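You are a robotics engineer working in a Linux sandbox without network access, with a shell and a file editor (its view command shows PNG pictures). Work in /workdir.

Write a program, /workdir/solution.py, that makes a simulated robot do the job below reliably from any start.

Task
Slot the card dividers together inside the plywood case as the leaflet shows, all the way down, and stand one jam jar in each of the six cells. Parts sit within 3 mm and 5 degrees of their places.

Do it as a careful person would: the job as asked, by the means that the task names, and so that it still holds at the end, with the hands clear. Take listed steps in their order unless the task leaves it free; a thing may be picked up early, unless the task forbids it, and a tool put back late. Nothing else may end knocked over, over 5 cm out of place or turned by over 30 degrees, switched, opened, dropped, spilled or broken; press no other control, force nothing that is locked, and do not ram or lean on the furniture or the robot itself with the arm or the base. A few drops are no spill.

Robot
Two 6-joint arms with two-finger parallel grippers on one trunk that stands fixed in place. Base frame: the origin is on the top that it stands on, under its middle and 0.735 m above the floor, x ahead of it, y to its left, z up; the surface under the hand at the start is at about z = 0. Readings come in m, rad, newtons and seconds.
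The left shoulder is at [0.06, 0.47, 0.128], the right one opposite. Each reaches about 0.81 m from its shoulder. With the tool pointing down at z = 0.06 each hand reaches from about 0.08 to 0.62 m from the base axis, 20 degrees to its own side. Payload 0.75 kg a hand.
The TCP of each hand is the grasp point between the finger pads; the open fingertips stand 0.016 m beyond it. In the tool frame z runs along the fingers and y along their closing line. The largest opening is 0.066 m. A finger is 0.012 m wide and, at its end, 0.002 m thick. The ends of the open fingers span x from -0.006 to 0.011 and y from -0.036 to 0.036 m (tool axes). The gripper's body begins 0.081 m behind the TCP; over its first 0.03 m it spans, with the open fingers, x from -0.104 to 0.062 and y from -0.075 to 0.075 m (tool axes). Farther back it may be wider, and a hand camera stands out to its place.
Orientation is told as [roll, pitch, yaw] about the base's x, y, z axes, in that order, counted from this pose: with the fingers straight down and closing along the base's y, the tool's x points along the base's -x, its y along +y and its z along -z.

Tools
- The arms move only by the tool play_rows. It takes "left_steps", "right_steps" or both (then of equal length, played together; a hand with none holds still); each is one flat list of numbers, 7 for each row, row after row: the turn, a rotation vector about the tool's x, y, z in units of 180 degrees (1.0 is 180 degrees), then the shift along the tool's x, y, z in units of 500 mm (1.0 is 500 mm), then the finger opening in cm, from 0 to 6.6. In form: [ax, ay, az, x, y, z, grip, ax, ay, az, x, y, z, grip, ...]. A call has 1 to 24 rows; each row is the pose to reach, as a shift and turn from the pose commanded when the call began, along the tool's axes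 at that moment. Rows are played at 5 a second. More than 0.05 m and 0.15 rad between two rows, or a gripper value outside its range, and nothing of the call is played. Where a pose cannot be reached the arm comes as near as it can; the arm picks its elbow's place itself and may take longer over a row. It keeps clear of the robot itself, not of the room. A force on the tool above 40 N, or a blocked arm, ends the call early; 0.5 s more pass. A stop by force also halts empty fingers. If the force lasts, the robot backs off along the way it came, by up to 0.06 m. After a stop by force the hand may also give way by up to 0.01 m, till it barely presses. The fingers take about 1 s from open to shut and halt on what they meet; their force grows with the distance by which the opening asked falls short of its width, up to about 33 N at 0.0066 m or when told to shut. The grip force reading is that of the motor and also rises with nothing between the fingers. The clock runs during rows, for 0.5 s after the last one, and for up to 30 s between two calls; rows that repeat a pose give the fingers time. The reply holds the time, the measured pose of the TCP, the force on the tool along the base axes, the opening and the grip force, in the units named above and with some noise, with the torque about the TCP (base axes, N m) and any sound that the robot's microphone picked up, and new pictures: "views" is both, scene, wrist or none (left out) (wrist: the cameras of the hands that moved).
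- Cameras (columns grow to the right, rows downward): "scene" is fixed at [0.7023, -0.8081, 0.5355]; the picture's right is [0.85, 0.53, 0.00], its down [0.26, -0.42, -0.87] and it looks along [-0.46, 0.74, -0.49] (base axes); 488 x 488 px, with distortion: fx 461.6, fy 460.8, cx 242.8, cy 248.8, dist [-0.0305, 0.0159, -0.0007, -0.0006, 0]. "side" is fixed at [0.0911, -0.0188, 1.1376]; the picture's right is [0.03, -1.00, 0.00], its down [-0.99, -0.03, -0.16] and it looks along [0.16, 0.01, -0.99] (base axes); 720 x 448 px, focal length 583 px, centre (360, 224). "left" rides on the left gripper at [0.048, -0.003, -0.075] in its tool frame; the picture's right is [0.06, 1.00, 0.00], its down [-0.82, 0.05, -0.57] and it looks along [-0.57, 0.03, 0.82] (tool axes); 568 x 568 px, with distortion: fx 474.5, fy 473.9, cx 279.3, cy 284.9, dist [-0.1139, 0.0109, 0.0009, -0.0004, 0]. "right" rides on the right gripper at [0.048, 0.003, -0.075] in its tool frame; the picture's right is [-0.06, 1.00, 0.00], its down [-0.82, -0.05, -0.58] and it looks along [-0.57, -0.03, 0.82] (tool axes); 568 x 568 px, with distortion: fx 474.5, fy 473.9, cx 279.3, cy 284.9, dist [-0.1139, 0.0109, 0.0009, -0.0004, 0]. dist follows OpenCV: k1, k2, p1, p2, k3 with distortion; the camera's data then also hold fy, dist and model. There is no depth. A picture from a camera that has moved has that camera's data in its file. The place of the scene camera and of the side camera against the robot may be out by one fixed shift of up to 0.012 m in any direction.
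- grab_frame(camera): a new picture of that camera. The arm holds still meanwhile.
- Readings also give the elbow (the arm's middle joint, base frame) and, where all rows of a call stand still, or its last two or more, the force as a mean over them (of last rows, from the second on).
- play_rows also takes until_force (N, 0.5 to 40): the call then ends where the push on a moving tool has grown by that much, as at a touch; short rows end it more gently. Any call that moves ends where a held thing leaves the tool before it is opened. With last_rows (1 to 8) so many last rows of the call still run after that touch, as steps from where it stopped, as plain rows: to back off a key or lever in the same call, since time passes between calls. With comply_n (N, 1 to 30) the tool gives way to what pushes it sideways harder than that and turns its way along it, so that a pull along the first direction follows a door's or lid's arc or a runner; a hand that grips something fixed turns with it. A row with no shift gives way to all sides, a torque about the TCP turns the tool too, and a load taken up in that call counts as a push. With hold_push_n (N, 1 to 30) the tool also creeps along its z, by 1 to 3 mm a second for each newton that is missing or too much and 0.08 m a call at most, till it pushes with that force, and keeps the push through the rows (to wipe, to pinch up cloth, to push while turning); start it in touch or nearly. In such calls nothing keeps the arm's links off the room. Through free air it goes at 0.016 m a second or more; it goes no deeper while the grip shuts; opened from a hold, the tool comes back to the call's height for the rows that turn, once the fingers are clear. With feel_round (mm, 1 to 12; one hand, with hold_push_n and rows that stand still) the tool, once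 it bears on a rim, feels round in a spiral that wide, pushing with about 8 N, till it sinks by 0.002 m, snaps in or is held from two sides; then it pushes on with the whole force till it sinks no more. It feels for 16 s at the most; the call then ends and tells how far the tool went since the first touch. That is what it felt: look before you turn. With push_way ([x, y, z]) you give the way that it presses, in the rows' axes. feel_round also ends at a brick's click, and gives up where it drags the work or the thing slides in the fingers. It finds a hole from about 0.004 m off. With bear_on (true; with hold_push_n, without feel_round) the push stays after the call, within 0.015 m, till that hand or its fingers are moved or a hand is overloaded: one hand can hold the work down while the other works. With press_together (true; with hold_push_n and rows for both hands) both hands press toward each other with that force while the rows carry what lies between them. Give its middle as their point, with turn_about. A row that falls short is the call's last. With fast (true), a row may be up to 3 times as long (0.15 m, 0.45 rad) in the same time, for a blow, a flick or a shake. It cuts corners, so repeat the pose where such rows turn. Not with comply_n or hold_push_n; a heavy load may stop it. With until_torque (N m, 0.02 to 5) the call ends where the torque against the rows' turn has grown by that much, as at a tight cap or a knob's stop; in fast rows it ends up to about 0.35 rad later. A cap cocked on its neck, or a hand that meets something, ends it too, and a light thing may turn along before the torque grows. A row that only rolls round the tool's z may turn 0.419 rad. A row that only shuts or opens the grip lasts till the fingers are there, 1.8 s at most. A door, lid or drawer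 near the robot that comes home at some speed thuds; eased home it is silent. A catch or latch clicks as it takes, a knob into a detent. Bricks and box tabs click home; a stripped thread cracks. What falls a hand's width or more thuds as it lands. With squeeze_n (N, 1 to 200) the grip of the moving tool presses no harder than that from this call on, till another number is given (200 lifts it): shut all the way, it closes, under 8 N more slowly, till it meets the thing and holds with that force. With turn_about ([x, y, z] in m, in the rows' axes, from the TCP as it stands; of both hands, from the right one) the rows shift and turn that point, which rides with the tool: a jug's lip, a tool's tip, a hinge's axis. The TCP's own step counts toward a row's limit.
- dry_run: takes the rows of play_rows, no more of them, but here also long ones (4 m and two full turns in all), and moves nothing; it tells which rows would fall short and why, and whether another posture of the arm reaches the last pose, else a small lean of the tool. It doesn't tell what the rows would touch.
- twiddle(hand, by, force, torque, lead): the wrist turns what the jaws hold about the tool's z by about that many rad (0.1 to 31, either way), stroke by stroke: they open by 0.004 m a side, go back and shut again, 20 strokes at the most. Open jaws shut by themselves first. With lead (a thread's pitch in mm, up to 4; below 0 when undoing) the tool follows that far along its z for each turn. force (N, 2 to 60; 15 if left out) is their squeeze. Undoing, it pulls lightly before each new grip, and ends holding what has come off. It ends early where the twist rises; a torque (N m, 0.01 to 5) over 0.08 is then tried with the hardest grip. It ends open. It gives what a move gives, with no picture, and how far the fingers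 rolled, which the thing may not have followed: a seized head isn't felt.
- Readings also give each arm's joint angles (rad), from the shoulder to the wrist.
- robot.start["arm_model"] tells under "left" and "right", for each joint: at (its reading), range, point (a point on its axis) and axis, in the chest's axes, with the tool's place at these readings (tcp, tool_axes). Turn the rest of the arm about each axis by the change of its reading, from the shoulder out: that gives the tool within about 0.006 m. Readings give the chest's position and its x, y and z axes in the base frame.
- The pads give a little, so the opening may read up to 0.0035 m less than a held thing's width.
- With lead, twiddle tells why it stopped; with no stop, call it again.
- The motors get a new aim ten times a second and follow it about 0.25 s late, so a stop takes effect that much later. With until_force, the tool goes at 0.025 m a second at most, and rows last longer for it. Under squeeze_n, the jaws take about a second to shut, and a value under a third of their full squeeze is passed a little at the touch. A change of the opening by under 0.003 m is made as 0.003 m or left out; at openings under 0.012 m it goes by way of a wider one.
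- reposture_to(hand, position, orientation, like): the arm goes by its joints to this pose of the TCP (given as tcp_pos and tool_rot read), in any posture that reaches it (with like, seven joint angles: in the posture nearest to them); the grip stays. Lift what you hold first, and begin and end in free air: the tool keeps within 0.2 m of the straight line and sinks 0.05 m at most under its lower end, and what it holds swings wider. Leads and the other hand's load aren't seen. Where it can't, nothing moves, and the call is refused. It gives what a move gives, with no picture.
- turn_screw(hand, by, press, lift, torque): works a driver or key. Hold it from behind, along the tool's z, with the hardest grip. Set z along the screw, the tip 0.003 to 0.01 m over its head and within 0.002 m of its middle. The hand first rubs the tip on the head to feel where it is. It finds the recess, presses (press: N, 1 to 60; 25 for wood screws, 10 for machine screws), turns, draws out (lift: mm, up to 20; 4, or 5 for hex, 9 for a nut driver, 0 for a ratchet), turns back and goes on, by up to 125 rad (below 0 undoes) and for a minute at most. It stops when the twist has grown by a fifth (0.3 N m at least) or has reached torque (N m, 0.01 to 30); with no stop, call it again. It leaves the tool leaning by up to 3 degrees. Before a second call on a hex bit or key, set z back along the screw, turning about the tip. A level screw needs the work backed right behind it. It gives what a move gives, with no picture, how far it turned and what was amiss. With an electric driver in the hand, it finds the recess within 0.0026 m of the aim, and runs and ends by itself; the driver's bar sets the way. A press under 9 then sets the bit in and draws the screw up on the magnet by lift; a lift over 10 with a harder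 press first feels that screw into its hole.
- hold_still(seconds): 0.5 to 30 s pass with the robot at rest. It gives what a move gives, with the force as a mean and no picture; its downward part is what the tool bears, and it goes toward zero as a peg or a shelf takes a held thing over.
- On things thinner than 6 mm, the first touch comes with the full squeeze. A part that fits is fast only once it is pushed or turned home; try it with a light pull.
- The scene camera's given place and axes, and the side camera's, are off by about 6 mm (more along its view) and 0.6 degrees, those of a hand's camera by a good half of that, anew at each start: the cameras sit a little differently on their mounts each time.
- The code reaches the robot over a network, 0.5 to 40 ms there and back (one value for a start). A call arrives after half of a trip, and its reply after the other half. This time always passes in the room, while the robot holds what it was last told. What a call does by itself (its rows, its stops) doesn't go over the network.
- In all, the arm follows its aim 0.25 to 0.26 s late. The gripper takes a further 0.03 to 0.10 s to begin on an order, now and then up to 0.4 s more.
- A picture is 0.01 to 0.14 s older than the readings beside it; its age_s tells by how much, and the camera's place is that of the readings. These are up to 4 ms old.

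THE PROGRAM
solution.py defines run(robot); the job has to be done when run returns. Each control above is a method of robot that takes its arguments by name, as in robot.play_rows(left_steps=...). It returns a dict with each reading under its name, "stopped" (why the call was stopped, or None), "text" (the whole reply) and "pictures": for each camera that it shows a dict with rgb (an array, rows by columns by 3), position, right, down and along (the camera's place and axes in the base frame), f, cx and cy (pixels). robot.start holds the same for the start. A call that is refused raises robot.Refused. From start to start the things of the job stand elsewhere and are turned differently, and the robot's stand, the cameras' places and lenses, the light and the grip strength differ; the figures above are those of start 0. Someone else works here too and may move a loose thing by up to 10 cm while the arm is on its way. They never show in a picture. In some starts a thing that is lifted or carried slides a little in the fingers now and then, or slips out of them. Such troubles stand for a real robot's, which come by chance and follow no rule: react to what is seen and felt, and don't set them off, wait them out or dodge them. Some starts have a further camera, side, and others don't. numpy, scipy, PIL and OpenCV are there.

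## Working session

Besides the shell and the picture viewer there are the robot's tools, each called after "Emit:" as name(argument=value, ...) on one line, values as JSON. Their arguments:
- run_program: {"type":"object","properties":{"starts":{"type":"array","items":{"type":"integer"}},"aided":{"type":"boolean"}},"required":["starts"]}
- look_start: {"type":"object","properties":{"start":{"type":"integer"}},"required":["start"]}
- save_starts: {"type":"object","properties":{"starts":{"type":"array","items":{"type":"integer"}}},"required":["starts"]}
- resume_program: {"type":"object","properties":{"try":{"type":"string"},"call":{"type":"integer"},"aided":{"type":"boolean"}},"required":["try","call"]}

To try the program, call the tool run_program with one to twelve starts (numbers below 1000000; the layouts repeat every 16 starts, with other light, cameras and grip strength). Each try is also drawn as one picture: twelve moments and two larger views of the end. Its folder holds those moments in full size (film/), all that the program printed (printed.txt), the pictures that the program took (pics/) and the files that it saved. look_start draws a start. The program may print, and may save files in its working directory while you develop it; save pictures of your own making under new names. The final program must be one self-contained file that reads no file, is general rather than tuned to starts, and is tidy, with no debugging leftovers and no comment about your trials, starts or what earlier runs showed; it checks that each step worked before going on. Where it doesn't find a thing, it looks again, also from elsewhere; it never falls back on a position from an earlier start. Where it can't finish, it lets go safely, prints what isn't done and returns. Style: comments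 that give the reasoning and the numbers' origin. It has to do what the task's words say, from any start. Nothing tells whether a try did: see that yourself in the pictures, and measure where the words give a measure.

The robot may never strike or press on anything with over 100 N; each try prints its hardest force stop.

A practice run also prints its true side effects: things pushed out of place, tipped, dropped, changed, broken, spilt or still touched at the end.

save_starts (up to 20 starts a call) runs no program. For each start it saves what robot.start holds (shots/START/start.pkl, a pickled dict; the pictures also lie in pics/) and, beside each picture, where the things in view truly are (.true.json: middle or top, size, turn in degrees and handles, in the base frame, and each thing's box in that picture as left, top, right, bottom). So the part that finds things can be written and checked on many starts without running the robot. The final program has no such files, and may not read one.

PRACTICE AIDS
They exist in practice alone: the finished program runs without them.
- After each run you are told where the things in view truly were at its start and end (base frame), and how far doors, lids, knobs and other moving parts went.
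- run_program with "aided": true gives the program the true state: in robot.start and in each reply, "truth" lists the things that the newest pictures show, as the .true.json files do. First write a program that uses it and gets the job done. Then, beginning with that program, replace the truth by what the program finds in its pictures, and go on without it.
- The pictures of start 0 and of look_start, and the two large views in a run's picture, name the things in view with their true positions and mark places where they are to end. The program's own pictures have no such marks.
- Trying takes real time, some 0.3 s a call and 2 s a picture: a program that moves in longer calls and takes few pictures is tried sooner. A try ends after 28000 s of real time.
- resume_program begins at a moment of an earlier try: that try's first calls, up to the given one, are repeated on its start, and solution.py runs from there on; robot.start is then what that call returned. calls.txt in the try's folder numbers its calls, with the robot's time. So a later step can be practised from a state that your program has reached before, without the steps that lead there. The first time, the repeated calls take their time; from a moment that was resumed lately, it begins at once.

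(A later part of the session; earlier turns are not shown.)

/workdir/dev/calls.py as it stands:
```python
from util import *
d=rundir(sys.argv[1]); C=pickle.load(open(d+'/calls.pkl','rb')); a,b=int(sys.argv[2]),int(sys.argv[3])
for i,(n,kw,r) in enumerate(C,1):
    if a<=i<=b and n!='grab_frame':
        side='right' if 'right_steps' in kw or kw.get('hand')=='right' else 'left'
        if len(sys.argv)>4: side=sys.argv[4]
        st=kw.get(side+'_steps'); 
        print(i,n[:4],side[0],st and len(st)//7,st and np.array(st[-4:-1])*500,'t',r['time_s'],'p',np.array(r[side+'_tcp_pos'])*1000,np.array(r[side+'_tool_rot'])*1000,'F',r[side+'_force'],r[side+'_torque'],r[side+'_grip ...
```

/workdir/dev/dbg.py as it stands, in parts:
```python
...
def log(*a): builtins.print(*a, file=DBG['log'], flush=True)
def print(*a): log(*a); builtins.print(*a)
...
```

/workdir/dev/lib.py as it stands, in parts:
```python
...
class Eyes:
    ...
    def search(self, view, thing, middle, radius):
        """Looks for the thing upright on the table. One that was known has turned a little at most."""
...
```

View /workdir/runs/008_start34/film.png

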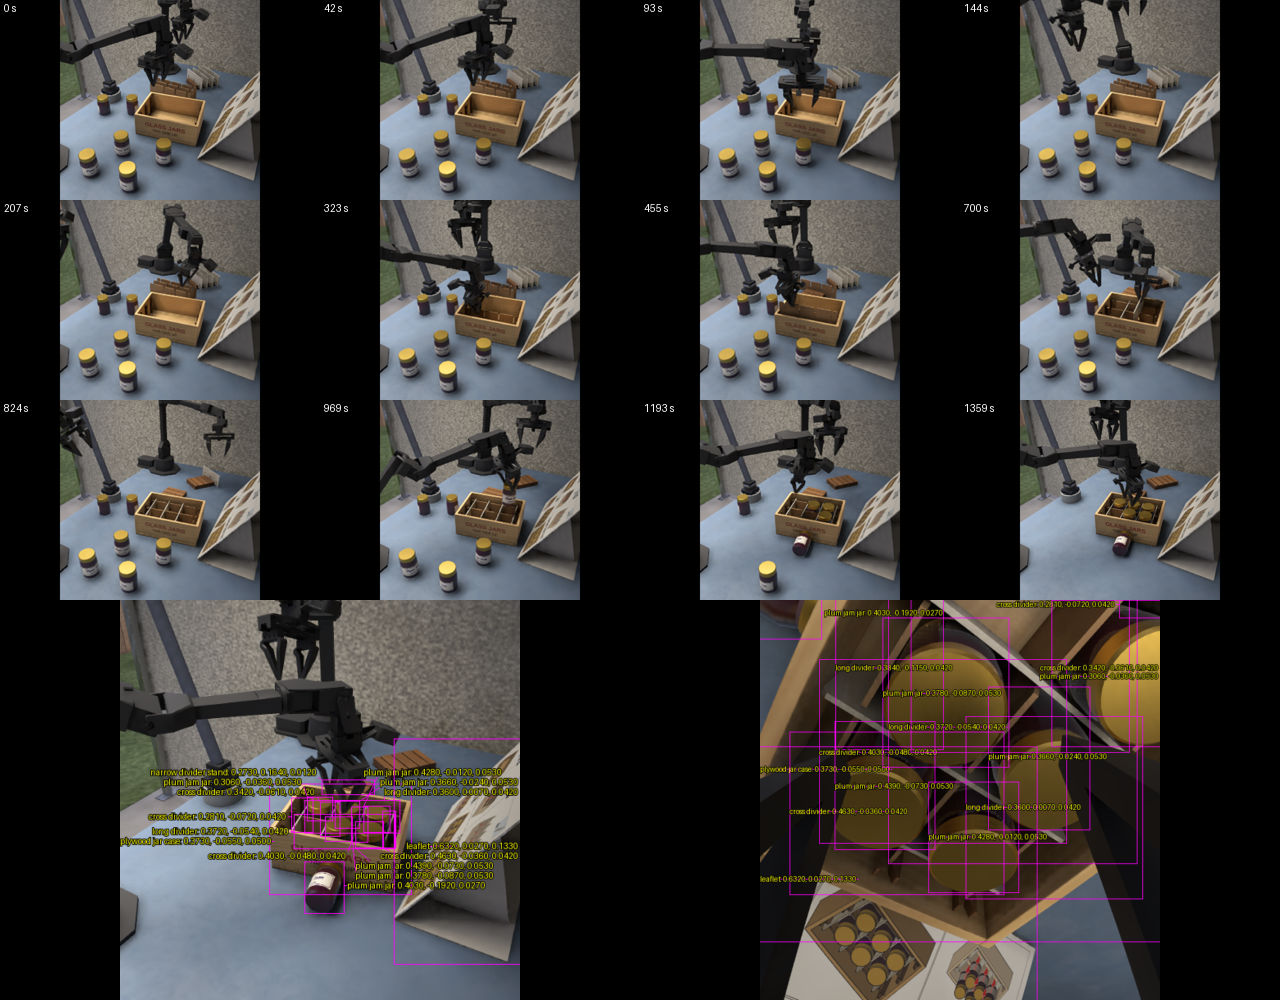

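```bash
cd /workdir/dev; python3 calls.py 008_start34 574 581 right | cut -c1-220; cat > t23.py <<'E'
# list held-part truth against belief, by carry
import sys,re,glob
for d in sorted(glob.glob('/workdir/runs/%s*'%sys.argv[1])):
    print(d[-12:]); cur=''
    for l in open(d+'/log.txt'):
        if l.startswith('CLOSE'):
            if cur: print('  ',cur)
            cur=' '.join(l.split()[1:4])
        m=re.search(r'v(\d+) truth-belief in tool (\[.*?\]).*tilt\': (\d+)',l)
        if m and cur.count('|')<int(sys.argv[2]):
            v=[float(x) for x in m[2][1:-1].split()]
            t=' |%.0f %.0f %.0f t%s'%(*v,m[3])
            if not cur.endswith(t): cur+=t
    print('  ',cur)
E
python3 t23.py 008_start3 4 | cut -c1-110 | awk '{print}' | head -130
```

```text
574 play r 6 [2.1  1.22 6.98] t 1021.6 p [ 433.8 -242.7   95.8] [  45. -188.  524.] F [-2.2, -1.0, 0.6] [0.05, -0.22, -0.04] 0.0659 0.1
575 play r 6 [ 0.66 -2.33  5.73] t 1023.3 p [ 436.2 -243.5   90.9] [  39. -197.  517.] F [1.2, 0.5, 3.6] [-0.06, 0.2, -0.02] 0.0659 0.0
576 play r 3 [0. 0. 0.] t 1024.9 p [ 435.9 -243.6   90.5] [  38. -195.  517.] F [0.4, 0.5, 4.8] [-0.09, 0.11, 0.06] 0.0501 26.4
577 play r 9 [ -9.45   1.77 -37.44] t 1027.2 p [ 433.7 -244.6  110.5] [  38. -178.  520.] F [1.3, 0.5, -8.1] [0.17, -0.15, -0.02] 0.0501 26.8
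578 play r 11 [-17.69   5.72 -93.12] t 1030.2 p [ 433.2 -243.2  209.2] [  46. -192.  536.] F [-2.7, -1.9, -1.0] [0.14, -0.2, 0.01] 0.0 20.9
579 play r 3 [0. 0. 0.] t 1032.2 p [ 433.5 -243.   209.3] [  46. -194.  536.] F [-1.8, -0.8, -1.3] [0.1, -0.15, 0.02] 0.0631 0.1
580 repo r None None t 1033.3 p [ 433.4 -243.1  209.2] [  46. -194.  536.] F [0.7, -0.1, 1.6] [0.09, -0.08, 0.0] 0.0631 0.0
581 play r 19 [255.43 -37.86  -1.77] t 1037.7 p [ 236.8 -403.6  159.7] [  47. -197.  363.] F [4.7, 2.1, 2.3] [-0.09, 0.21, 0.07] 0.0659 0.0
/008_start32
   left long#3 +56/+0.28/45 |-0 -2 0 t1 |0 -2 1 t1
   left long#5 -74/-0.14/44 |-2 2 0 t0 |-1 2 0 t0
   right long#5 +62/-0.00/52 |-0 -3 2 t1 |-0 -2 0 t1 |-0 -2 1 t0
   left long#4 +12/+0.28/53 |0 -2 0 t1 |2 -3 0 t0
   left cross#6 -24/-0.56/54 |0 -1 1 t1 |-2 -1 -0 t1
   left cross#7 +25/+0.28/45 |3 0 -1 t1 |3 -0 0 t1
   left cross#9 -59/-0.14/44 |-0 2 1 t1 |-1 2 1 t1
   right cross#9 +60/-0.14/52 |3 0 1 t0 |3 -0 1 t0
   left cross#8 +14/+0.14/52 |3 1 0 t1 |2 -0 0 t1 |2 0 0 t1
   left jar#10 +1/+0.42/73 |2 -1 -1 t0 |2 -1 -0 t0
   right jar#13 +1/+0.42/73 |2 2 -0 t1 |1 2 -0 t1 |0 2 0 t1
   right jar#14 +1/+0.14/72 |1 2 -0 t0 |1 2 -1 t0 |1 2 -0 t0 |1 3 -1 t1
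   right jar#15 +1/+0.14/72 |2 2 -0 t0 |2 2 -1 t0 |1 2 -0 t0 |1 2 -1 t0
   right jar#12 +0/-0.00/72 |0 2 0 t1 |1 2 0 t1
   right jar#11 +0/-0.00/72 |1 2 -1 t0 |2 2 -0 t0
/008_start33
   left long#3 +9/+0.28/45 |1 2 0 t0 |1 2 1 t0
   left long#4 -2/+0.14/52 |2 2 1 t0 |2 3 1 t0 |1 3 0 t0
   left long#5 +74/-0.14/44 |-1 2 -0 t0 |-1 2 0 t0
   right long#5 -62/-0.00/52 |-1 -2 1 t0
   left cross#9 -25/+0.28/45 |2 -1 0 t1 |2 -0 -0 t1
   left cross#8 -28/+0.14/44 |2 -1 0 t0 |1 -1 -0 t0
   left cross#6 +62/-0.00/44 |-2 -1 0 t0 |-2 -1 -1 t0
   right cross#6 -58/-0.28/53 |2 -1 1 t1 |2 -1 2 t0
   left cross#7 -16/-0.00/52 |3 -2 1 t0
   left jar#10 +1/+0.42/73 |1 1 -0 t0 |2 2 -0 t0 |3 1 -0 t0
   right jar#13 +4/+0.42/73 |-2 1 -3 t1
   left jar#13 -3/+0.28/72 |2 0 -1 t1 |2 1 -0 t1
   right jar#11 +1/+0.28/72 |-1 2 1 t1
   right jar#12 +2/+0.28/72 |-2 1 -1 t0 |-0 2 -1 t0 |-2 2 -0 t0
   right jar#15 +1/+0.14/72 |-1 2 1 t1 |-1 3 -0 t1 |-0 2 -0 t1 |-0 2 -1 t1
   right jar#14 +0/-0.00/72 |-1 2 -1 t1 |-1 2 -0 t1 |-1 2 0 t1
/008_start34
   left long#3 +74/-0.14/44 |1 -8 -0 t0 |-2 -8 2 t1
   right long#3 -62/-0.00/44 |7 1 6 t5 |8 2 -0 t5
   left long#4 +74/-0.14/44 |-2 -9 6 t4 |-1 -8 -1 t0
   right long#4 -62/-0.00/52 |6 0 4 t4 |8 2 -1 t4
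   left long#5 +3/+0.14/44 |-9 -2 0 t1
   left cross#9 +25/+0.28/45 |-2 8 -0 t1 |-1 8 0 t1
   left cross#8 +25/+0.28/45 |-2 8 -0 t1
   left cross#7 +45/+0.14/52 |-2 9 -1 t1 |-0 8 1 t1
   left cross#6 +56/+0.42/53 |-1 9 -0 t1 |2 9 -2 t1 |1 8 -2 t1
   right jar#14 +2/+0.28/72 |-6 -7 -0 t1 |-6 -6 1 t1
   right jar#12 +1/+0.14/72
   right jar#11 +1/+0.14/72 |-6 -7 -1 t1 |-5 -7 -1 t1 |-6 -6 -0 t1
   right jar#10 +0/+0.14/72 |-5 -7 -1 t0 |-4 -6 -0 t0
   right jar#13 +0/-0.00/72 |-5 -8 0 t1 |-5 -7 -1 t1 |-5 -7 -0 t1
   right jar#15 +0/-0.00/72 |-4 -6 -1 t3 |-5 -7 -2 t3
/008_start36
   left long#3 +59/+0.14/44 |-0 0 -1 t1 |1 1 1 t1
   left long#4 +74/+0.28/53 |-1 1 -0 t1 |0 2 -0 t0
   left long#5 -4/+0.28/53 |-1 1 -0 t1
   left cross#6 +59/-0.14/44 |1 -2 1 t1 |-1 -1 1 t0
   right cross#6 -40/-0.28/45 |-0 0 -0 t0 |-1 0 -0 t0
   left cross#9 +25/-0.28/45 |4 1 1 t1 |1 0 1 t1
   left cross#7 +59/-0.14/44 |3 -1 1 t0 |-1 -1 0 t1
   right cross#7 -60/-0.14/52 |-1 0 -0 t0 |-1 -0 0 t0
   left cross#8 +0/-0.00/52 |-0 -0 0 t1 |-1 0 1 t1
   right jar#15 -0/+0.14/72 |-2 -0 -0 t1 |-2 -0 -1 t1 |-2 0 -0 t1 |-2 0 0 t1
   right jar#11 +0/-0.00/72 |-2 -1 1 t1 |-1 -0 -0 t1 |-1 -0 -1 t0
   right jar#13 +0/-0.00/72 |-1 0 0 t1 |-1 0 -1 t1 |-2 -0 -1 t1
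   right jar#12 +0/-0.00/72 |-2 -0 0 t1 |-1 -1 -1 t1 |-1 -1 -0 t1
   right jar#14 +0/-0.00/72 |-0 -0 -1 t1 |-1 1 -1 t1 |-1 -0 -1 t1
   right jar#10 +0/-0.00/72 |-1 1 1 t0 |-0 1 -0 t0
/008_start37
   
/008_start38
   left long#3 +0/-0.00/44 |4 8 5 t1 |4 7 0 t1
   left long#4 -2/+0.14/52 |4 8 -1 t0 |4 8 -0 t0
   left long#5 +0/-0.00/52 |3 8 0 t0
   left cross#9 -31/-0.00/44 |-7 4 -0 t1 |-8 4 1 t1
   left cross#8 +31/-0.00/44 |-8 3 2 t3
   left cross#6 +59/-0.14/44 |0 -8 6 t6 |2 -9 -0 t1
   right cross#6 -60/-0.14/52 |8 -3 1 t1 |8 -4 1 t1
   left cross#7 +0/-0.00/52 |-7 3 0 t0
   left jar#10 +0/+0.28/72 |-0 8 -0 t0 |-0 8 0 t0 |-1 8 -0 t0
   right jar#15 +4/+0.42/73 |-5 -4 3 t0 |-7 -3 2 t0 |-6 -3 2 t1
   right jar#12 +3/+0.28/72 |-6 -4 2 t0
   right jar#11 +1/+0.14/72 |-6 -4 1 t0 |-7 -4 1 t0
   right jar#13 +1/+0.14/72 |-7 -5 1 t0 |-7 -5 1 t1
   right jar#14 +0/-0.00/72 |-7 -5 -0 t1 |-7 -4 0 t1 |-8 -5 0 t1
/008_start39
   left long#5 +0/-0.00/44 |0 -4 0 t1 |1 -2 0 t1
   left long#4 +0/-0.00/52 |0 -4 0 t0 |1 -3 0 t0
   left long#3 +0/-0.00/52 |-0 -4 -0 t0 |-0 -3 0 t0 |-0 -3 -0 t0
   left cross#9 +31/-0.00/44 |3 0 -0 t0 |3 1 0 t0
   left cross#8 +31/-0.00/44 |3 -0 4 t5 |4 1 -0 t5 |4 1 1 t4
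   left cross#7 +2/+0.14/52 |3 0 -0 t1 |3 1 -1 t1
   left cross#6 +0/-0.00/52 |4 -0 0 t0 |4 0 0 t0
   left jar#15 +0/-0.00/72 |2 -4 0 t0 |2 -3 -1 t0 |2 -4 -1 t0
   left jar#10 +1/+0.28/72 |4 -3 2 t0 |2 -2 -1 t0
   left jar#11 +3/+0.56/74 |2 2 -1 t0 |2 3 -2 t0 |2 3 -1 t1 |2 2 -1 t1
   right jar#13 -5/-0.56/74 |-1 -4 -2 t1 |-1 -3 -2 t1 |-1 -4 -2 t1
   right jar#12 +3/+0.42/73 |0 4 -0 t0 |1 3 -1 t0 |1 3 -0 t0
   right jar#14 +0/+0.28/72 |1 3 -1 t1 |2 3 -1 t1
```

```bash
cd /workdir; ls; wc -l src/*.py dev/*.py; cat src/p0_head.py src/p1_shapes.py
```

```text
dev
pics
runs
shots
solution.py
src
start0
    85 src/p0_head.py
   203 src/p1_shapes.py
   233 src/p2_vision.py
   108 src/p3_world.py
   208 src/p4_arm.py
    98 src/p5_room.py
   151 src/p6_eyes.py
   158 src/p7_plan.py
   294 src/p8_job.py
    32 dev/base0.py
     6 dev/build.py
     8 dev/calls.py
    93 dev/dbg.py
    16 dev/e1.py
    14 dev/e2.py
     7 dev/e3.py
    40 dev/ex1.py
    37 dev/ex2.py
    28 dev/ex3.py
  1538 dev/lib.py
    16 dev/shapefit.py
    12 dev/show.py
    22 dev/summ.py
    15 dev/sv.py
    11 dev/t1.py
    19 dev/t10.py
    11 dev/t11.py
     5 dev/t12.py
    31 dev/t13.py
    14 dev/t14.py
    48 dev/t15.py
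    14 dev/t16.py
    19 dev/t17.py
    10 dev/t18.py
    12 dev/t19.py
    24 dev/t2.py
     8 dev/t20.py
     8 dev/t21.py
    37 dev/t22.py
    14 dev/t23.py
    36 dev/t3.py
    31 dev/t4.py
    11 dev/t5.py
    12 dev/t6.py
    31 dev/t7.py
     4 dev/t8.py
    35 dev/t9.py
    38 dev/util.py
   155 dev/vis0.py
  4060 total
"""Slot the card dividers together in the plywood case and stand a jam jar in each cell.

The leaflet's order: three long dividers, slots up, into the guides on the case's end walls;
four cross dividers, slots down, across them; then the six jars.

The lead-ins leave about 4 mm for error, while the arms' readings are off by degrees. So the
program fits edge models of the things to the hand cameras' pictures, and one Kalman filter
estimates the things' places together with each arm's joint offsets and camera seat.
Lengths are in m and angles in rad throughout.
"""
import copy
import itertools

import cv2
import numpy as np
from numpy.linalg import norm
from scipy.linalg import block_diag
from scipy.spatial import ConvexHull
from scipy.spatial.transform import Rotation


class Trouble(Exception):
    """A step did not work out."""


# ---------------------------------------------------------------- poses (4 x 4 matrices)

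X, Y, Z = np.eye(3)
FINGERS_DOWN = np.diag([-1.0, 1.0, -1.0])    # the tool's axes at roll = pitch = yaw = 0


def pose(R=np.eye(3), p=(0, 0, 0)):
    T = np.eye(4)
    T[:3, :3], T[:3, 3] = R, p
    return T


def inv(T):
    return pose(T[:3, :3].T, -T[:3, :3].T @ T[:3, 3])


def turn(vector):
    return cv2.Rodrigues(np.asarray(vector, float))[0]


def carry(T, points):
    return points @ T[:3, :3].T + T[:3, 3]


def upright(x, y, yaw=0.0, z=0.0):
    return pose(turn(yaw * Z), (x, y, z))


def raised(T, dz):
    return pose(p=dz * Z) @ T


def heading(T):
    return np.arctan2(T[1, 0], T[0, 0])


def wrap(angle):
    return (angle + np.pi) % (2 * np.pi) - np.pi


def step(v):
    """The pose for a six-vector of shift and turn."""
    return pose(turn(v[3:]), v[:3])


def unstep(T):
    return np.r_[T[:3, 3], Rotation.from_matrix(T[:3, :3]).as_rotvec()]


def adjoint(T):
    """Takes a small shift and turn from the axes of T to those that T is given in."""
    R = T[:3, :3]
    return np.block([[R, np.cross(T[:3, 3], R.T).T], [np.zeros((3, 3)), R]])


def tool_axes(yaw, lean=0.0, roll=0.0):
    """The robot's roll, pitch, yaw. A positive lean points the fingers away from the camera."""
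    return turn(yaw * Z) @ turn(-lean * Y) @ turn(roll * X) @ FINGERS_DOWN


# ---------------------------------------------------------------- what the things look like

# Sizes as measured in close-up pictures. Each thing's origin is the middle of its underside.
CASE_X, CASE_Y, RIM = 0.124, 0.093, 0.099    # half length, half width, height
PLY = 0.009                                  # walls and floor
PITCH = 0.062                                # of guides, slots and cells
GUIDE_TOP = 0.086
CARD_H, CARD_T = 0.066, 0.003
RACK_PITCH, RACK_FLOOR, RACK_TOP = 0.036, 0.008, 0.024
JAR_R, LID_R, JAR_H, LID_H = 0.027, 0.0251, 0.088, 0.014
TIP, OPEN = 0.016, 0.066                     # fingertips beyond the TCP; the widest opening

# Colours of lit top faces. Only their ratios count, so a camera's colour cast drops out.
TABLE, WOOD, GUIDE, RACK = (90, 105, 128), (215, 168, 112), (125, 80, 48), (90, 58, 42)
BROWN, WHITE, GOLD, JAM = (170, 122, 80), (210, 200, 185), (190, 145, 40), (70, 30, 50)
BLACK = (45, 45, 45)


def oblong(xs, ys, z):
    return [(xs[0], ys[0], z), (xs[1], ys[0], z), (xs[1], ys[1], z), (xs[0], ys[1], z)]


class Shape:
    """A rigid thing made of convex pieces and upright drums, each of one colour."""

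    def __init__(self):
        self.pieces, self.drums, self.edges, self.skin = [], [], [], []

    def hull(self, points, colour=BLACK, spacing=0.01):
        """Also keeps points along its edges and across its faces, to check clearances with."""
        hull = ConvexHull(points)
        planes = hull.equations[np.unique(hull.equations.round(6) + 0.0, axis=0, return_index=True)[1]]
        self.pieces.append((planes, colour))
        self.skin.append(np.mean(points, 0))
        for i, j in {pair for face in hull.simplices for pair in itertools.combinations(sorted(face), 2)}:
            self.skin += list(np.linspace(points[i], points[j], int(norm(points[i] - points[j]) / spacing) + 2))
        return self

    def loft(self, sections, colour, edged=True):
        """A convex piece through some outlines with the same number of corners."""
        sections = np.array(sections, float)
        self.hull(sections.reshape(-1, 3), colour, 0.02)
        if edged:
            for ends in (sections, np.roll(sections, 1, 1)), (sections[:-1], sections[1:]):
                self.edges += list(np.stack(ends, 2).reshape(-1, 2, 3))

    def box(self, xs, ys, zs, colour, edged=True):
        self.loft([oblong(xs, ys, z) for z in zs], colour, edged)

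    def drum(self, radius, low, high, colour=BLACK, edged=False):
        self.drums.append((radius, low, high, colour, edged))
        self.skin.append((low + high) / 2 * Z)
        for angle in np.arange(32) * np.pi / 16:
            out, along = turn(angle * Z).T[:2] * radius
            for rim in (out + low * Z, out + high * Z):
                self.skin.append(rim)
                self.edges += [(rim - 0.098 * along, rim + 0.098 * along)] * edged
        return self

    def finish(self):
        self.skin = np.unique(np.round(self.skin, 5), axis=0)
        self.low, self.high = self.skin.min(0) - 1e-5, self.skin.max(0) + 1e-5
        self.edges = np.reshape(self.edges, (-1, 2, 3))
        if self.pieces:
            most = max(len(p) for p, _ in self.pieces)
            self.planes = np.array([np.resize(p, (most, 4)) for p, _ in self.pieces])
            self.colours = np.array([c for _, c in self.pieces], float)
        return self

    def gap(self, points, most):
        """How near the points come, if nearer than most. Off a corner it tells somewhat less."""
        points = points[((points > self.low - most) & (points < self.high + most)).all(1)]
        if self.pieces and len(points):
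            most = min(most, (self.planes[..., :3] @ points.T + self.planes[..., 3:]).max(1).min())
        for radius, low, high, _, _ in self.drums:
            x, y, z = points.T
            most = np.max([np.hypot(x, y) - radius, z - high, low - z], 0).min(initial=most)
        return most

    def outline(self, eye):
        """Its edges, with the drums' flanks as they are seen from the eye."""
        flanks = []
        for radius, low, high, _, edged in self.drums:
            if edged and np.hypot(*eye[:2]) > 1.2 * radius:
                for sign in (-1, 1):
                    a = np.arctan2(eye[1], eye[0]) + sign * np.arccos(radius / np.hypot(*eye[:2]))
                    flanks.append([(radius * np.cos(a), radius * np.sin(a), z) for z in (low, high)])
        return np.concatenate([self.edges, np.reshape(flanks, (-1, 2, 3))])

    def hit(self, eye, rays):
        """For each ray: where it meets the thing (inf if not), and the normal and colour there."""
        reach, normal, colour = np.full(len(rays), np.inf), np.zeros(rays.shape), np.zeros(rays.shape)
        rays = np.where(np.abs(rays) < 1e-12, 1e-12, rays)
        a, b = (self.low - eye) / rays, (self.high - eye) / rays
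        near = np.flatnonzero(np.maximum(np.minimum(a, b).max(1), 0) < np.maximum(a, b).min(1))
        rays, every = rays[near], np.arange(len(near))

        def keep(t, n, c):
            first = t < reach[near]
            reach[near[first]], normal[near[first]] = t[first], n[first]
            colour[near[first]] = np.broadcast_to(c, n.shape)[first]

        if self.pieces and len(near):
            normals = self.planes[..., :3]
            slope = (rays @ normals.reshape(-1, 3).T).reshape(len(rays), *normals.shape[:2])
            t = -(self.planes[..., 3] + normals @ eye + 1e-5) / np.where(slope == 0, 1e-12, slope)
            entries = np.where(slope < 0, t, -np.inf)
            entry = entries.max(2)
            entry[(entry > np.where(slope >= 0, t, np.inf).min(2)) | (entry < 0)] = np.inf
            piece = entry.argmin(1)
            keep(entry[every, piece], normals[piece, entries[every, piece].argmax(1)], self.colours[piece])
        for radius, low, high, paint, _ in self.drums:
            square, mid = (rays[:, :2] ** 2).sum(1), -rays[:, :2] @ eye[:2]
            root = mid ** 2 - square * (eye[:2] @ eye[:2] - (radius - 5e-5) ** 2)
            half = np.sqrt(np.maximum(root, 0))
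            ends = np.sort((np.array([low, high]) - eye[2]) / rays[:, 2:], axis=1)
            t = np.maximum((mid - half) / square, ends[:, 0])
            keep(np.where((root > 0) & (t > 0) & (t < np.minimum((mid + half) / square, ends[:, 1])), t, np.inf),
                 np.broadcast_to(Z, rays.shape), paint)    # glass and metal mirror the room: no side is in shade
        return reach, normal, colour


def case_shape():
    shape, x, y = Shape(), CASE_X - PLY, CASE_Y - PLY
    shape.box((-x, x), (-y, y), (0, PLY), WOOD)
    rib = (0.008, 0.0019, PLY), (0.008, 0.0019, 0.079), (0.003, 0.007, GUIDE_TOP)    # depth, half the gap, height
    for s in (-1, 1):
        shape.box((-CASE_X, CASE_X), (s * y, s * CASE_Y), (0, RIM), WOOD)
        shape.box((s * x, s * CASE_X), (-y, y), (0, RIM), WOOD)
        for at in (-PITCH, 0, PITCH):    # a guide: two ribs that taper at the top, and the wall in their shade
            for side in (-1, 1):
                shape.loft([oblong((s * x, s * (x - deep)), (at + side * half, at + side * 0.008), z)
                            for deep, half, z in rib], GUIDE)
            shape.box((s * (x - 1e-4), s * x), (at - 0.002, at + 0.002), (PLY, 0.079), RACK, False)
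    return shape.finish()


def card_shape(half, slots, colour, slots_up):
    """Slots are 4 mm wide and go half way; each tooth's corners are cut by 3 x 6 mm."""
    shape, top, root = Shape(), CARD_H, 0.0325
    lefts = [-half] + list((np.arange(slots) - (slots - 1) / 2) * PITCH + 0.002)
    teeth = [[(a, root), (a, top - 0.006), (a + 0.003, top), (-b - 0.003, top), (-b, top - 0.006), (-b, root)]
             for a, b in zip(lefts, lefts[::-1])]
    spine = [(0.003 - half, 0), (half - 0.003, 0), (half, 0.003), (half, root), (-half, root), (-half, 0.003)]
    for outline in teeth + [spine]:
        shape.loft([[(x, y, z if slots_up else top - z) for x, z in outline] for y in (-CARD_T / 2, CARD_T / 2)], colour)
    return shape.finish()


def rack_shape(half, cards):
    """A plate with ribs, which leave a 4 mm groove for each divider."""
    shape, ys = Shape(), (np.arange(cards) - (cards - 1) / 2) * RACK_PITCH
    end = ys[-1] + 0.022
    shape.box((-half, half), (-end, end), (0, RACK_FLOOR), RACK)
    for a, b in zip([-end, *(ys + 0.002)], [*(ys - 0.002), end]):
        shape.box((-half, half), (a, b), (RACK_FLOOR, RACK_TOP), RACK)
    return shape.finish()


def jar_shape():
    """The glass takes on the colours round it, so only the lid's outline is trusted."""
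    shape, neck = Shape(), JAR_H - LID_H
    shape.drum(JAR_R, 0, 0.066, JAM).drum(LID_R - 0.002, 0.066, neck, JAM)
    return shape.drum(LID_R, neck, JAR_H, GOLD, True).finish()


def block(xs, ys, zs):
    return np.array(list(itertools.product(xs, ys, zs)), float)


def finger_shape(side):
    """In the tool's axes, when shut: a wedge that is 2 mm thick at its tip."""
    shape = Shape()
    sections = [block((-0.006, 0.009), (0, 0.002), (TIP,)), block((-0.01, 0.012), (0, 0.007), (0,)),
                block((-0.023, 0.02), (0, 0.025), (-0.034,)),
                np.r_[block((-0.029, 0.029), (0.003, 0.027), (-0.047,)), block((-0.022, 0.022), (0.006, 0.027), (-0.075,))]]
    for pair in zip(sections, sections[1:]):
        shape.hull(np.concatenate(pair) * (1, side, 1), spacing=0.006)
    return shape.finish()


def solid(*blocks):
    shape = Shape()
    for spans in blocks:
        shape.hull(block(*spans), spacing=0.025)
    return shape.finish()


FINGERS = finger_shape(-1), finger_shape(1)
PALM = solid(((-0.038, 0.028), (-0.075, 0.075), (-0.073, -0.11)),     # the fingers' rail
             ((-0.112, -0.038), (-0.025, 0.025), (-0.085, -0.14)),    # the housing in front
             ((0.028, 0.062), (-0.016, 0.016), (-0.07, -0.11)),       # the camera
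             ((-0.04, 0.04), (-0.04, 0.04), (-0.11, -0.23)))          # the wrist
UPPER_ARM = solid(((-0.03, 0.09), (-0.055, 0.055), (0, 0.33)))
FOREARM = solid(((-0.035, 0.035), (-0.05, 0.05), (0, 0.32)))
MAST = Shape().drum(0.055, 0, 0.06).drum(0.045, 0.06, 0.13).drum(0.03, 0.13, 1.0).finish()
PEDESTAL = Shape().drum(0.11, 0, 0.025).drum(0.07, 0.025, 0.16).finish()


def hand(tool, opening):
    return [(finger, tool @ pose(p=side * opening / 2 * Y)) for finger, side in zip(FINGERS, (-1, 1))] + [(PALM, tool)]
```

```bash
cd /workdir; cat src/p2_vision.py src/p3_world.py
```

```text
# ---------------------------------------------------------------- matching shapes to pictures

class View:
    """One picture of a hand camera. Points are in the camera's axes (right, down, along)."""

    def __init__(self, picture, arm):
        self.arm, self.rgb = arm, picture["rgb"]
        self.f = np.array([picture["f"], picture.get("fy", picture["f"])])
        self.centre = np.array([picture["cx"], picture["cy"]])
        self.dist = np.array(picture.get("dist", np.zeros(5)), float)
        self.image = cv2.GaussianBlur(self.rgb.astype(np.float32), (0, 0), 0.8)    # evens the grain
        self.size = np.array(self.rgb.shape[1::-1])
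        self.free = np.ones(self.rgb.shape[:2], bool)

    def pixels(self, points):
        depth = np.maximum(points[..., 2], 1e-3)
        x, y = points[..., 0] / depth, points[..., 1] / depth
        k1, k2, p1, p2 = self.dist[:4]
        rr = np.minimum(x * x + y * y, 2.0)    # the polynomial holds no farther out
        g = 1 + rr * (k1 + rr * k2)
        return self.centre + self.f * np.stack([x * g + 2 * p1 * x * y + p2 * (rr + 2 * x * x),
                                                y * g + p1 * (rr + 2 * y * y) + 2 * p2 * x * y], -1)

    def rays(self, pixels):
        rays = np.ones(pixels.shape[:-1] + (3,))
        rays[..., :2] = (pixels - self.centre) / self.f
        for _ in range(5):
            rays[..., :2] += (pixels - self.pixels(rays)) / self.f
        return rays

    def colours(self, pixels, image=None):
        grid = pixels.astype(np.float32)
        return cv2.remap(self.image if image is None else image, grid[..., 0], grid[..., 1],
                         cv2.INTER_LINEAR, borderMode=cv2.BORDER_REPLICATE)

    def shows(self, pixels):
        inside = ((pixels > 4) & (pixels < self.size - 5)).all(-1)
        u, v = np.moveaxis((pixels * inside[..., None]).astype(int), -1, 0)
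        return inside & self.free[v, u]

    def blank_out(self, hands, margin):
        """Marks what the hands hide; hands are (shape, pose in the camera's axes)."""
        grid = np.stack(np.meshgrid(*[np.arange(3.5, n, 8) for n in self.size]), -1)
        rays = self.rays(grid).reshape(-1, 3)
        hidden = np.any([np.isfinite(shape.hit(inv(T)[:3, 3], rays @ T[:3, :3])[0]) for shape, T in hands], 0)
        hidden = cv2.resize(hidden.reshape(grid.shape[:2]).astype(np.uint8), None, fx=8, fy=8,
                            interpolation=cv2.INTER_NEAREST)
        hidden = cv2.resize(hidden, tuple(map(int, self.size)), interpolation=cv2.INTER_NEAREST)
        self.free = self.free & (cv2.distanceTransform(1 - hidden, cv2.DIST_L2, 3) > margin)

    def slopes(self, points, normals):
        """Pixels moved along the normals for a small shift and turn of the points."""
        shift = np.stack([((self.pixels(points + 1e-6 * e) - self.pixels(points)) * normals).sum(1)
                          for e in (X, Y, Z)], 1) * 1e6
        return np.c_[shift, np.cross(points, shift)]


def cast(scene, camera, rays):
    """Depth, colour and share of light along a camera's rays. The light comes mainly from above:
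    upright faces show a little over half as bright as level ones."""
    eye, rays = camera[:3, 3], rays @ camera[:3, :3].T
    depth = eye[2] / np.maximum(-rays[:, 2], 1e-3)
    colour, light = np.tile(np.array(TABLE, float), (len(rays), 1)), np.ones(len(rays))
    for shape, T in scene:
        R = T[:3, :3]
        reach, normal, paint = shape.hit((eye - T[:3, 3]) @ R, rays @ R)
        first = reach < depth
        depth[first], colour[first] = reach[first], paint[first]
        light[first] = 0.58 + 0.42 * np.maximum(normal[first] @ R[2], 0)
    return depth, colour, light


class Marks:
    """Points on the edges that some shapes should show in a picture, 7 pixels apart.

    parts: (shape, pose) in the axes of what is tracked; seen: these axes in the camera's;
    camera and scene, in the base frame, tell what hides an edge and what lies behind it.
    """

    def __init__(self, view, parts, seen, camera, scene):
        self.view, self.round = view, bool(parts[0][0].drums)
        edges = np.concatenate([carry(seen @ T, shape.outline(inv(seen @ T)[:3, 3])) for shape, T in parts])
        start, along = edges[:, 0], edges[:, 1] - edges[:, 0]
        middle = start + along / 2
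        length = norm(np.cross(along, middle), axis=1) / np.maximum((middle ** 2).sum(1), 0.005)
        count = np.clip(np.rint(length * view.f[0] / 7).astype(int), 1, 90) * (length * view.f[0] > 4)
        edge = np.repeat(np.arange(len(edges)), count)
        part = (np.arange(len(edge)) - (np.cumsum(count) - count)[edge] + 0.5) / count[edge]
        points = start[edge] + along[edge] * part[:, None]
        keep = np.flatnonzero((points[:, 2] > 0.03) & view.shows(view.pixels(points)))
        keep = keep[(1 - cast(scene, camera, points[keep])[0]) * points[keep, 2] < 0.0004]
        at = view.pixels(points[keep])
        tangent = view.pixels(points[keep] + 1e-3 * along[edge[keep]]) - at
        normal = tangent[:, ::-1] * (-1, 1) / (norm(tangent, axis=1, keepdims=True) + 1e-12)
        ahead, behind = (cast(scene, camera, view.rays(at + s * 1.5 * normal)) for s in (1, -1))
        lighter = np.log(ahead[2] / behind[2])
        contrast = np.log(ahead[1] / behind[1]) + lighter[:, None]
        # Shade can turn a step in brightness round, unless it is large or that from a top to its side.
        # Then the hue has to tell, or else a step of either sign counts, where one face hides another.
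        bright, apart = contrast.mean(1), np.abs(ahead[0] - behind[0]) > 0.008
        sure = ((np.abs(bright) > 0.48) | (bright * lighter > 0.1) & ~apart) & (not self.round)
        contrast -= (bright * ~sure)[:, None]
        either = norm(contrast, axis=1) < 0.2
        contrast[either] = 1
        clear = ~either | apart
        self.edge, self.part = edge[keep[clear]], part[keep[clear]]
        self.points, self.normals, self.either = carry(inv(seen), points[keep[clear]]), normal[clear], either[clear]
        self.contrast = (contrast / norm(contrast, axis=1, keepdims=True))[clear]

    def __len__(self):
        return len(self.points)

    def profiles(self, seen, reach):
        """How much the colour changes the expected way, at half-pixel steps across each edge."""
        offsets = np.arange(-2 * int(reach) - 3, 2 * int(reach) + 4) / 2
        at = self.view.pixels(carry(seen, self.points))
        line = at[:, None] + offsets[:, None] * self.normals[:, None]
        tangent = (self.normals[:, ::-1] * (1, -1))[:, None]
        colour = sum(self.view.colours(line + k * tangent) for k in (-1.5, 0, 1.5)) / 3
        change, level = colour[:, 4:] - colour[:, :-4], cv2.blur(colour, (9, 1))[:, 2:-2] + 12
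        # The edge lies where the plain change peaks; its strength is the change over the brightness.
        plain = (change / level.mean(1, keepdims=True) * self.contrast[:, None]).sum(2)
        strength = (change / level * self.contrast[:, None]).sum(2) * self.view.shows(line[:, 2:-2])
        plain[self.either], strength[self.either] = np.abs(plain[self.either]), np.abs(strength[self.either])
        return at, offsets[2:-2], plain, strength

    def match(self, seen, reach):
        """Pairs each point with the likeliest edge within reach pixels."""
        at, offsets, plain, strength = self.profiles(seen, reach)
        before, here, after = plain[:, :-2], plain[:, 1:-1], plain[:, 2:]
        peak = (here >= before) & (here > after) & (strength[:, 1:-1] > 0.07)    # above the wood's grain
        merit = peak * np.sqrt(np.abs(strength[:, 1:-1])) * np.exp(-0.7 * (offsets[1:-1] / reach) ** 2)
        best = np.arange(len(at)), merit.argmax(1)
        fine = 0.25 * (before - after)[best] / np.minimum((before - 2 * here + after)[best], -1e-9)
        self.found = merit[best] > 0
        self.targets = at + (self.found * (offsets[1:-1][best[1]] + fine))[:, None] * self.normals

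    def misses(self, seen):
        return ((self.targets - self.view.pixels(carry(seen, self.points))) * self.normals).sum(1)

    def noise(self, seen):
        """Half a pixel, twice that for a lid's hue, and a quarter of a millimetre for rounded edges."""
        return np.hypot(1.0 if self.round else 0.5, 0.00025 * self.view.f[0] / carry(seen, self.points)[:, 2])

    def weigh(self, seen, slack=1.5):
        # Neighbours on an edge share their error, so ten of them count as one measurement.
        noise = self.noise(seen)
        self.weights = self.found / noise ** 2 / 10 / (1 + (self.misses(seen) / noise / slack) ** 2)

    def normal_equations(self, seen):
        slopes = self.view.slopes(carry(seen, self.points), self.normals)
        return slopes.T @ (slopes * self.weights[:, None]), slopes.T @ (self.weights * self.misses(seen))

    def agreeing(self, seen):
        return self.found & (np.abs(self.misses(seen)) < 2 * self.noise(seen))


def align(marks_at, seen, spread):
    """Moves a thing's pose in the camera's axes till its edges lie on the picture's.

    spread is the covariance of the first guess. Random trials within it, drawn ever closer
    round the best ones, keep the fit from settling on a neighbouring, parallel edge.
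    Returns the pose and its marks, or None if too little of the thing is in view.
    """
    marks, guess, rng = marks_at(seen), seen, np.random.default_rng(0)
    if len(marks) < 12:
        return None
    stiffness = np.linalg.inv(spread)
    slopes = marks.view.slopes(carry(seen, marks.points), marks.normals)
    searched = np.linalg.inv(stiffness + slopes.T @ slopes / len(marks) / 6.0 ** 2)    # 6 pixels at most
    blur = np.sqrt(np.mean((slopes @ searched * slopes).sum(1)))
    if blur > 1:
        _, offsets, _, strength = marks.profiles(seen, min(4 * blur + 3, 36))
        strength, mean = np.clip(strength, -0.1, 0.25).astype(np.float32), np.zeros(6)
        for shrink in (1.3, 0.7, 0.4, 0.2, 0.1):
            trials = mean + shrink * rng.standard_normal((600, 6)) @ np.linalg.cholesky(searched).T
            trials[0] = mean
            soft = cv2.GaussianBlur(strength, (0, 1), max(0.6 * shrink * blur, 1))
            column = np.clip(np.rint(2 * (trials @ slopes.T - offsets[0])).astype(int), 0, len(offsets) - 1)
            score = soft[np.arange(len(marks)), column].sum(1) - 0.1 * (trials @ stiffness * trials).sum(1)
            mean = trials[score.argmax()]
        seen = step(mean) @ seen
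    for reach in ((6, 4, 3) if blur > 3 else (4, 3)):
        if blur > 1 or reach == 3:
            marks = marks_at(seen)
            if len(marks) < 12:
                return None
        marks.match(seen, reach)
        for _ in range(3):
            marks.weigh(seen, reach / 2)
            information, pull = marks.normal_equations(seen)
            away = unstep(seen @ inv(guess))
            seen = step(np.linalg.solve(information + stiffness, pull - stiffness @ away)) @ seen
    return seen, marks


def candidates(view, camera, parts, middle, radius, yaws):
    """Likely (x, y, yaw) of an upright thing within radius of middle, the best first.

    The picture is laid flat at the height of the thing's top, where its top faces show in their
    true size, and brighter in red than the blue table and the shaded faces round them.
    """
    cell = 0.002
    top = max(carry(T, shape.high)[2] for shape, T in parts)
    half = int(max(np.hypot(*carry(T, np.array([s.low, s.high]))[:, :2].T).max() for s, T in parts) / cell) + 8
    ticks = np.arange(-half - int(radius / cell), half + int(radius / cell) + 1) * cell
    xs, ys = np.meshgrid(middle[0] + ticks, middle[1] + ticks)
    points = carry(inv(camera), np.stack([xs, ys, np.full(xs.shape, top)], -1))
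    at = view.pixels(points)
    shown = cv2.erode((view.shows(at) & (points[..., 2] > 0.03)).astype(np.uint8), np.ones((3, 3), np.uint8))

    def gradient(image):
        image = cv2.GaussianBlur(image, (0, 0), 0.7)
        return np.stack([cv2.Sobel(image, cv2.CV_32F, 1, 0), cv2.Sobel(image, cv2.CV_32F, 0, 1)], -1) / 8

    red = gradient(view.colours(at, np.log(cv2.GaussianBlur(view.image[..., 0], (0, 0), 1.0) + 12)))
    red *= (shown / np.hypot(norm(red, axis=2), 0.08))[..., None]    # strong edges count alike
    red = cv2.GaussianBlur(red, (0, 0), 0.004 / cell)
    grid = np.stack(np.meshgrid(*[np.arange(-half, half + 1) * cell] * 2), -1).reshape(-1, 2)
    rays, eye = np.c_[grid, np.full(len(grid), -10.0)], np.array([0, 0, top + 10.0])
    face = np.any([shape.hit(carry(inv(T), eye), rays @ T[:3, :3])[0] < 1.0001 for shape, T in parts], 0)
    face = face.reshape(2 * half + 1, -1).astype(np.float32)
    best = which = None
    for yaw in yaws:
        turned = cv2.warpAffine(face, cv2.getRotationMatrix2D((half, half), -np.degrees(yaw), 1), face.shape)
        score = cv2.matchTemplate(red, gradient(turned), cv2.TM_CCORR)
        which = np.full(score.shape, yaw) if best is None else np.where(score > best, yaw, which)
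        best = score if best is None else np.maximum(score, best)
    rows, columns = np.nonzero((best == cv2.dilate(best, np.ones((9, 9), np.uint8))) & (best > 0.25 * best.max()))
    order = np.argsort(-best[rows, columns])[:10]
    return [(xs[0, c + half], ys[r + half, 0], which[r, c]) for r, c in zip(rows[order], columns[order])]


# ---------------------------------------------------------------- the estimate of where all is

def doubt(shift, turns, pivot=np.eye(4)):
    """The root of a pose's covariance, from standard deviations along and about a pivot's axes."""
    return adjoint(pivot) * np.r_[np.broadcast_to(shift, 3), np.broadcast_to(turns, 3)]


def on_table(shift, yaw):
    return doubt((shift, shift, 0.0002), (0.0005, 0.0005, yaw))


class Belief:
    """Kalman filter over the errors of all poses and calibrations. Each owner has a block of it,
    tells by effects() what that does to its pose, and takes up corrections by nudge()."""

    def __init__(self):
        self.covariance, self.blocks = np.zeros((0, 0)), {}

    def reset(self, owner, root):
        if owner not in self.blocks:
            self.blocks[owner] = slice(len(self.covariance), len(self.covariance) + len(root))
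            self.covariance = np.pad(self.covariance, (0, len(root)))
        self.fade(self.blocks[owner], 0, root)

    def fade(self, block, kept, root):
        self.covariance[block] *= kept
        self.covariance[:, block] *= kept
        self.covariance[block, block] += root @ root.T

    def loosen(self, owner, root):
        self.fade(self.blocks[owner], 1, root)

    def effects(self, owner, columns):
        """6 x n matrix: how the state's errors shift and turn something, in the base frame."""
        matrix = np.zeros((6, len(self.covariance)))
        matrix[:, self.blocks[owner]] = columns
        return matrix

    def relative(self, arm, thing, q=None):
        """The thing's pose in the axes of the arm's camera, and how the state's errors move it there."""
        back = inv(arm.camera(q))
        return back @ thing.pose(), adjoint(back) @ (thing.effects() - arm.effects(q, camera=True))

    def spread(self, effects):
        return effects @ self.covariance @ effects.T + 1e-12 * np.eye(len(effects))

    def gain(self, effects, information):
        shared = self.covariance @ effects.T
        return shared @ np.linalg.inv(np.eye(len(effects)) + information @ effects @ shared)

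    def surprise(self, arm, thing, fit):
        """Squared Mahalanobis distance of a fitted pose from the expected one."""
        seen, effects = self.relative(arm, thing)
        away, information = unstep(fit.seen @ inv(seen)), fit.marks.normal_equations(fit.seen)[0]
        return away @ information @ np.linalg.solve(np.eye(6) + self.spread(effects) @ information, away)

    def fuse(self, arm, thing, marks):
        total = np.zeros(len(self.covariance))
        for _ in range(3):    # iterated, since the first corrections are far from linear
            seen, effects = self.relative(arm, thing)
            information, pull = marks.normal_equations(seen)
            gain = self.gain(effects, information)
            change = gain @ (pull + information @ effects @ total) - total
            for owner, block in self.blocks.items():
                owner.nudge(change[block])
            total += change
        self.covariance -= gain @ information @ effects @ self.covariance
        self.covariance = (self.covariance + self.covariance.T) / 2


class Thing:
    """A thing of the job. It rides on its holder: the table (None), another thing, or an arm."""

    def __init__(self, belief, name, shape, marks_needed):
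        self.belief, self.name, self.shape, self.marks_needed = belief, name, shape, marks_needed
        self.round = bool(shape.drums)
        self.ends = np.array([0 * Z, JAR_H * Z] if self.round else [shape.low[0] * X, shape.high[0] * X])
        self.put(None, None, np.zeros((6, 6)))

    def put(self, holder, local, root):
        self.holder, self.local = holder, local
        self.belief.reset(self, root)

    def known(self):
        return self.local is not None and (not isinstance(self.holder, Thing) or self.holder.known())

    def pose(self):
        return self.local if self.holder is None else self.holder.pose() @ self.local

    def effects(self):
        own = self.belief.effects(self, adjoint(self.pose()))
        return own if self.holder is None else own + self.holder.effects()

    def nudge(self, change):
        if self.local is not None:
            self.local = self.local @ step(change)

    def offsets(self, spot):
        """How far its ends lie from where they would at a spot, in the spot's axes, either way round."""
        local = inv(spot) @ self.pose()
        return carry(local, self.ends * (np.sign(local[0, 0]), 1, 1)) - self.ends

    def sway(self, base):
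        """6 x n matrix: how the state's errors shift its two ends against another thing."""
        effects = adjoint(inv(self.pose())) @ (self.effects() - base.effects())
        return np.concatenate([(adjoint(pose(p=-end)) @ effects)[:3] for end in self.ends])
```

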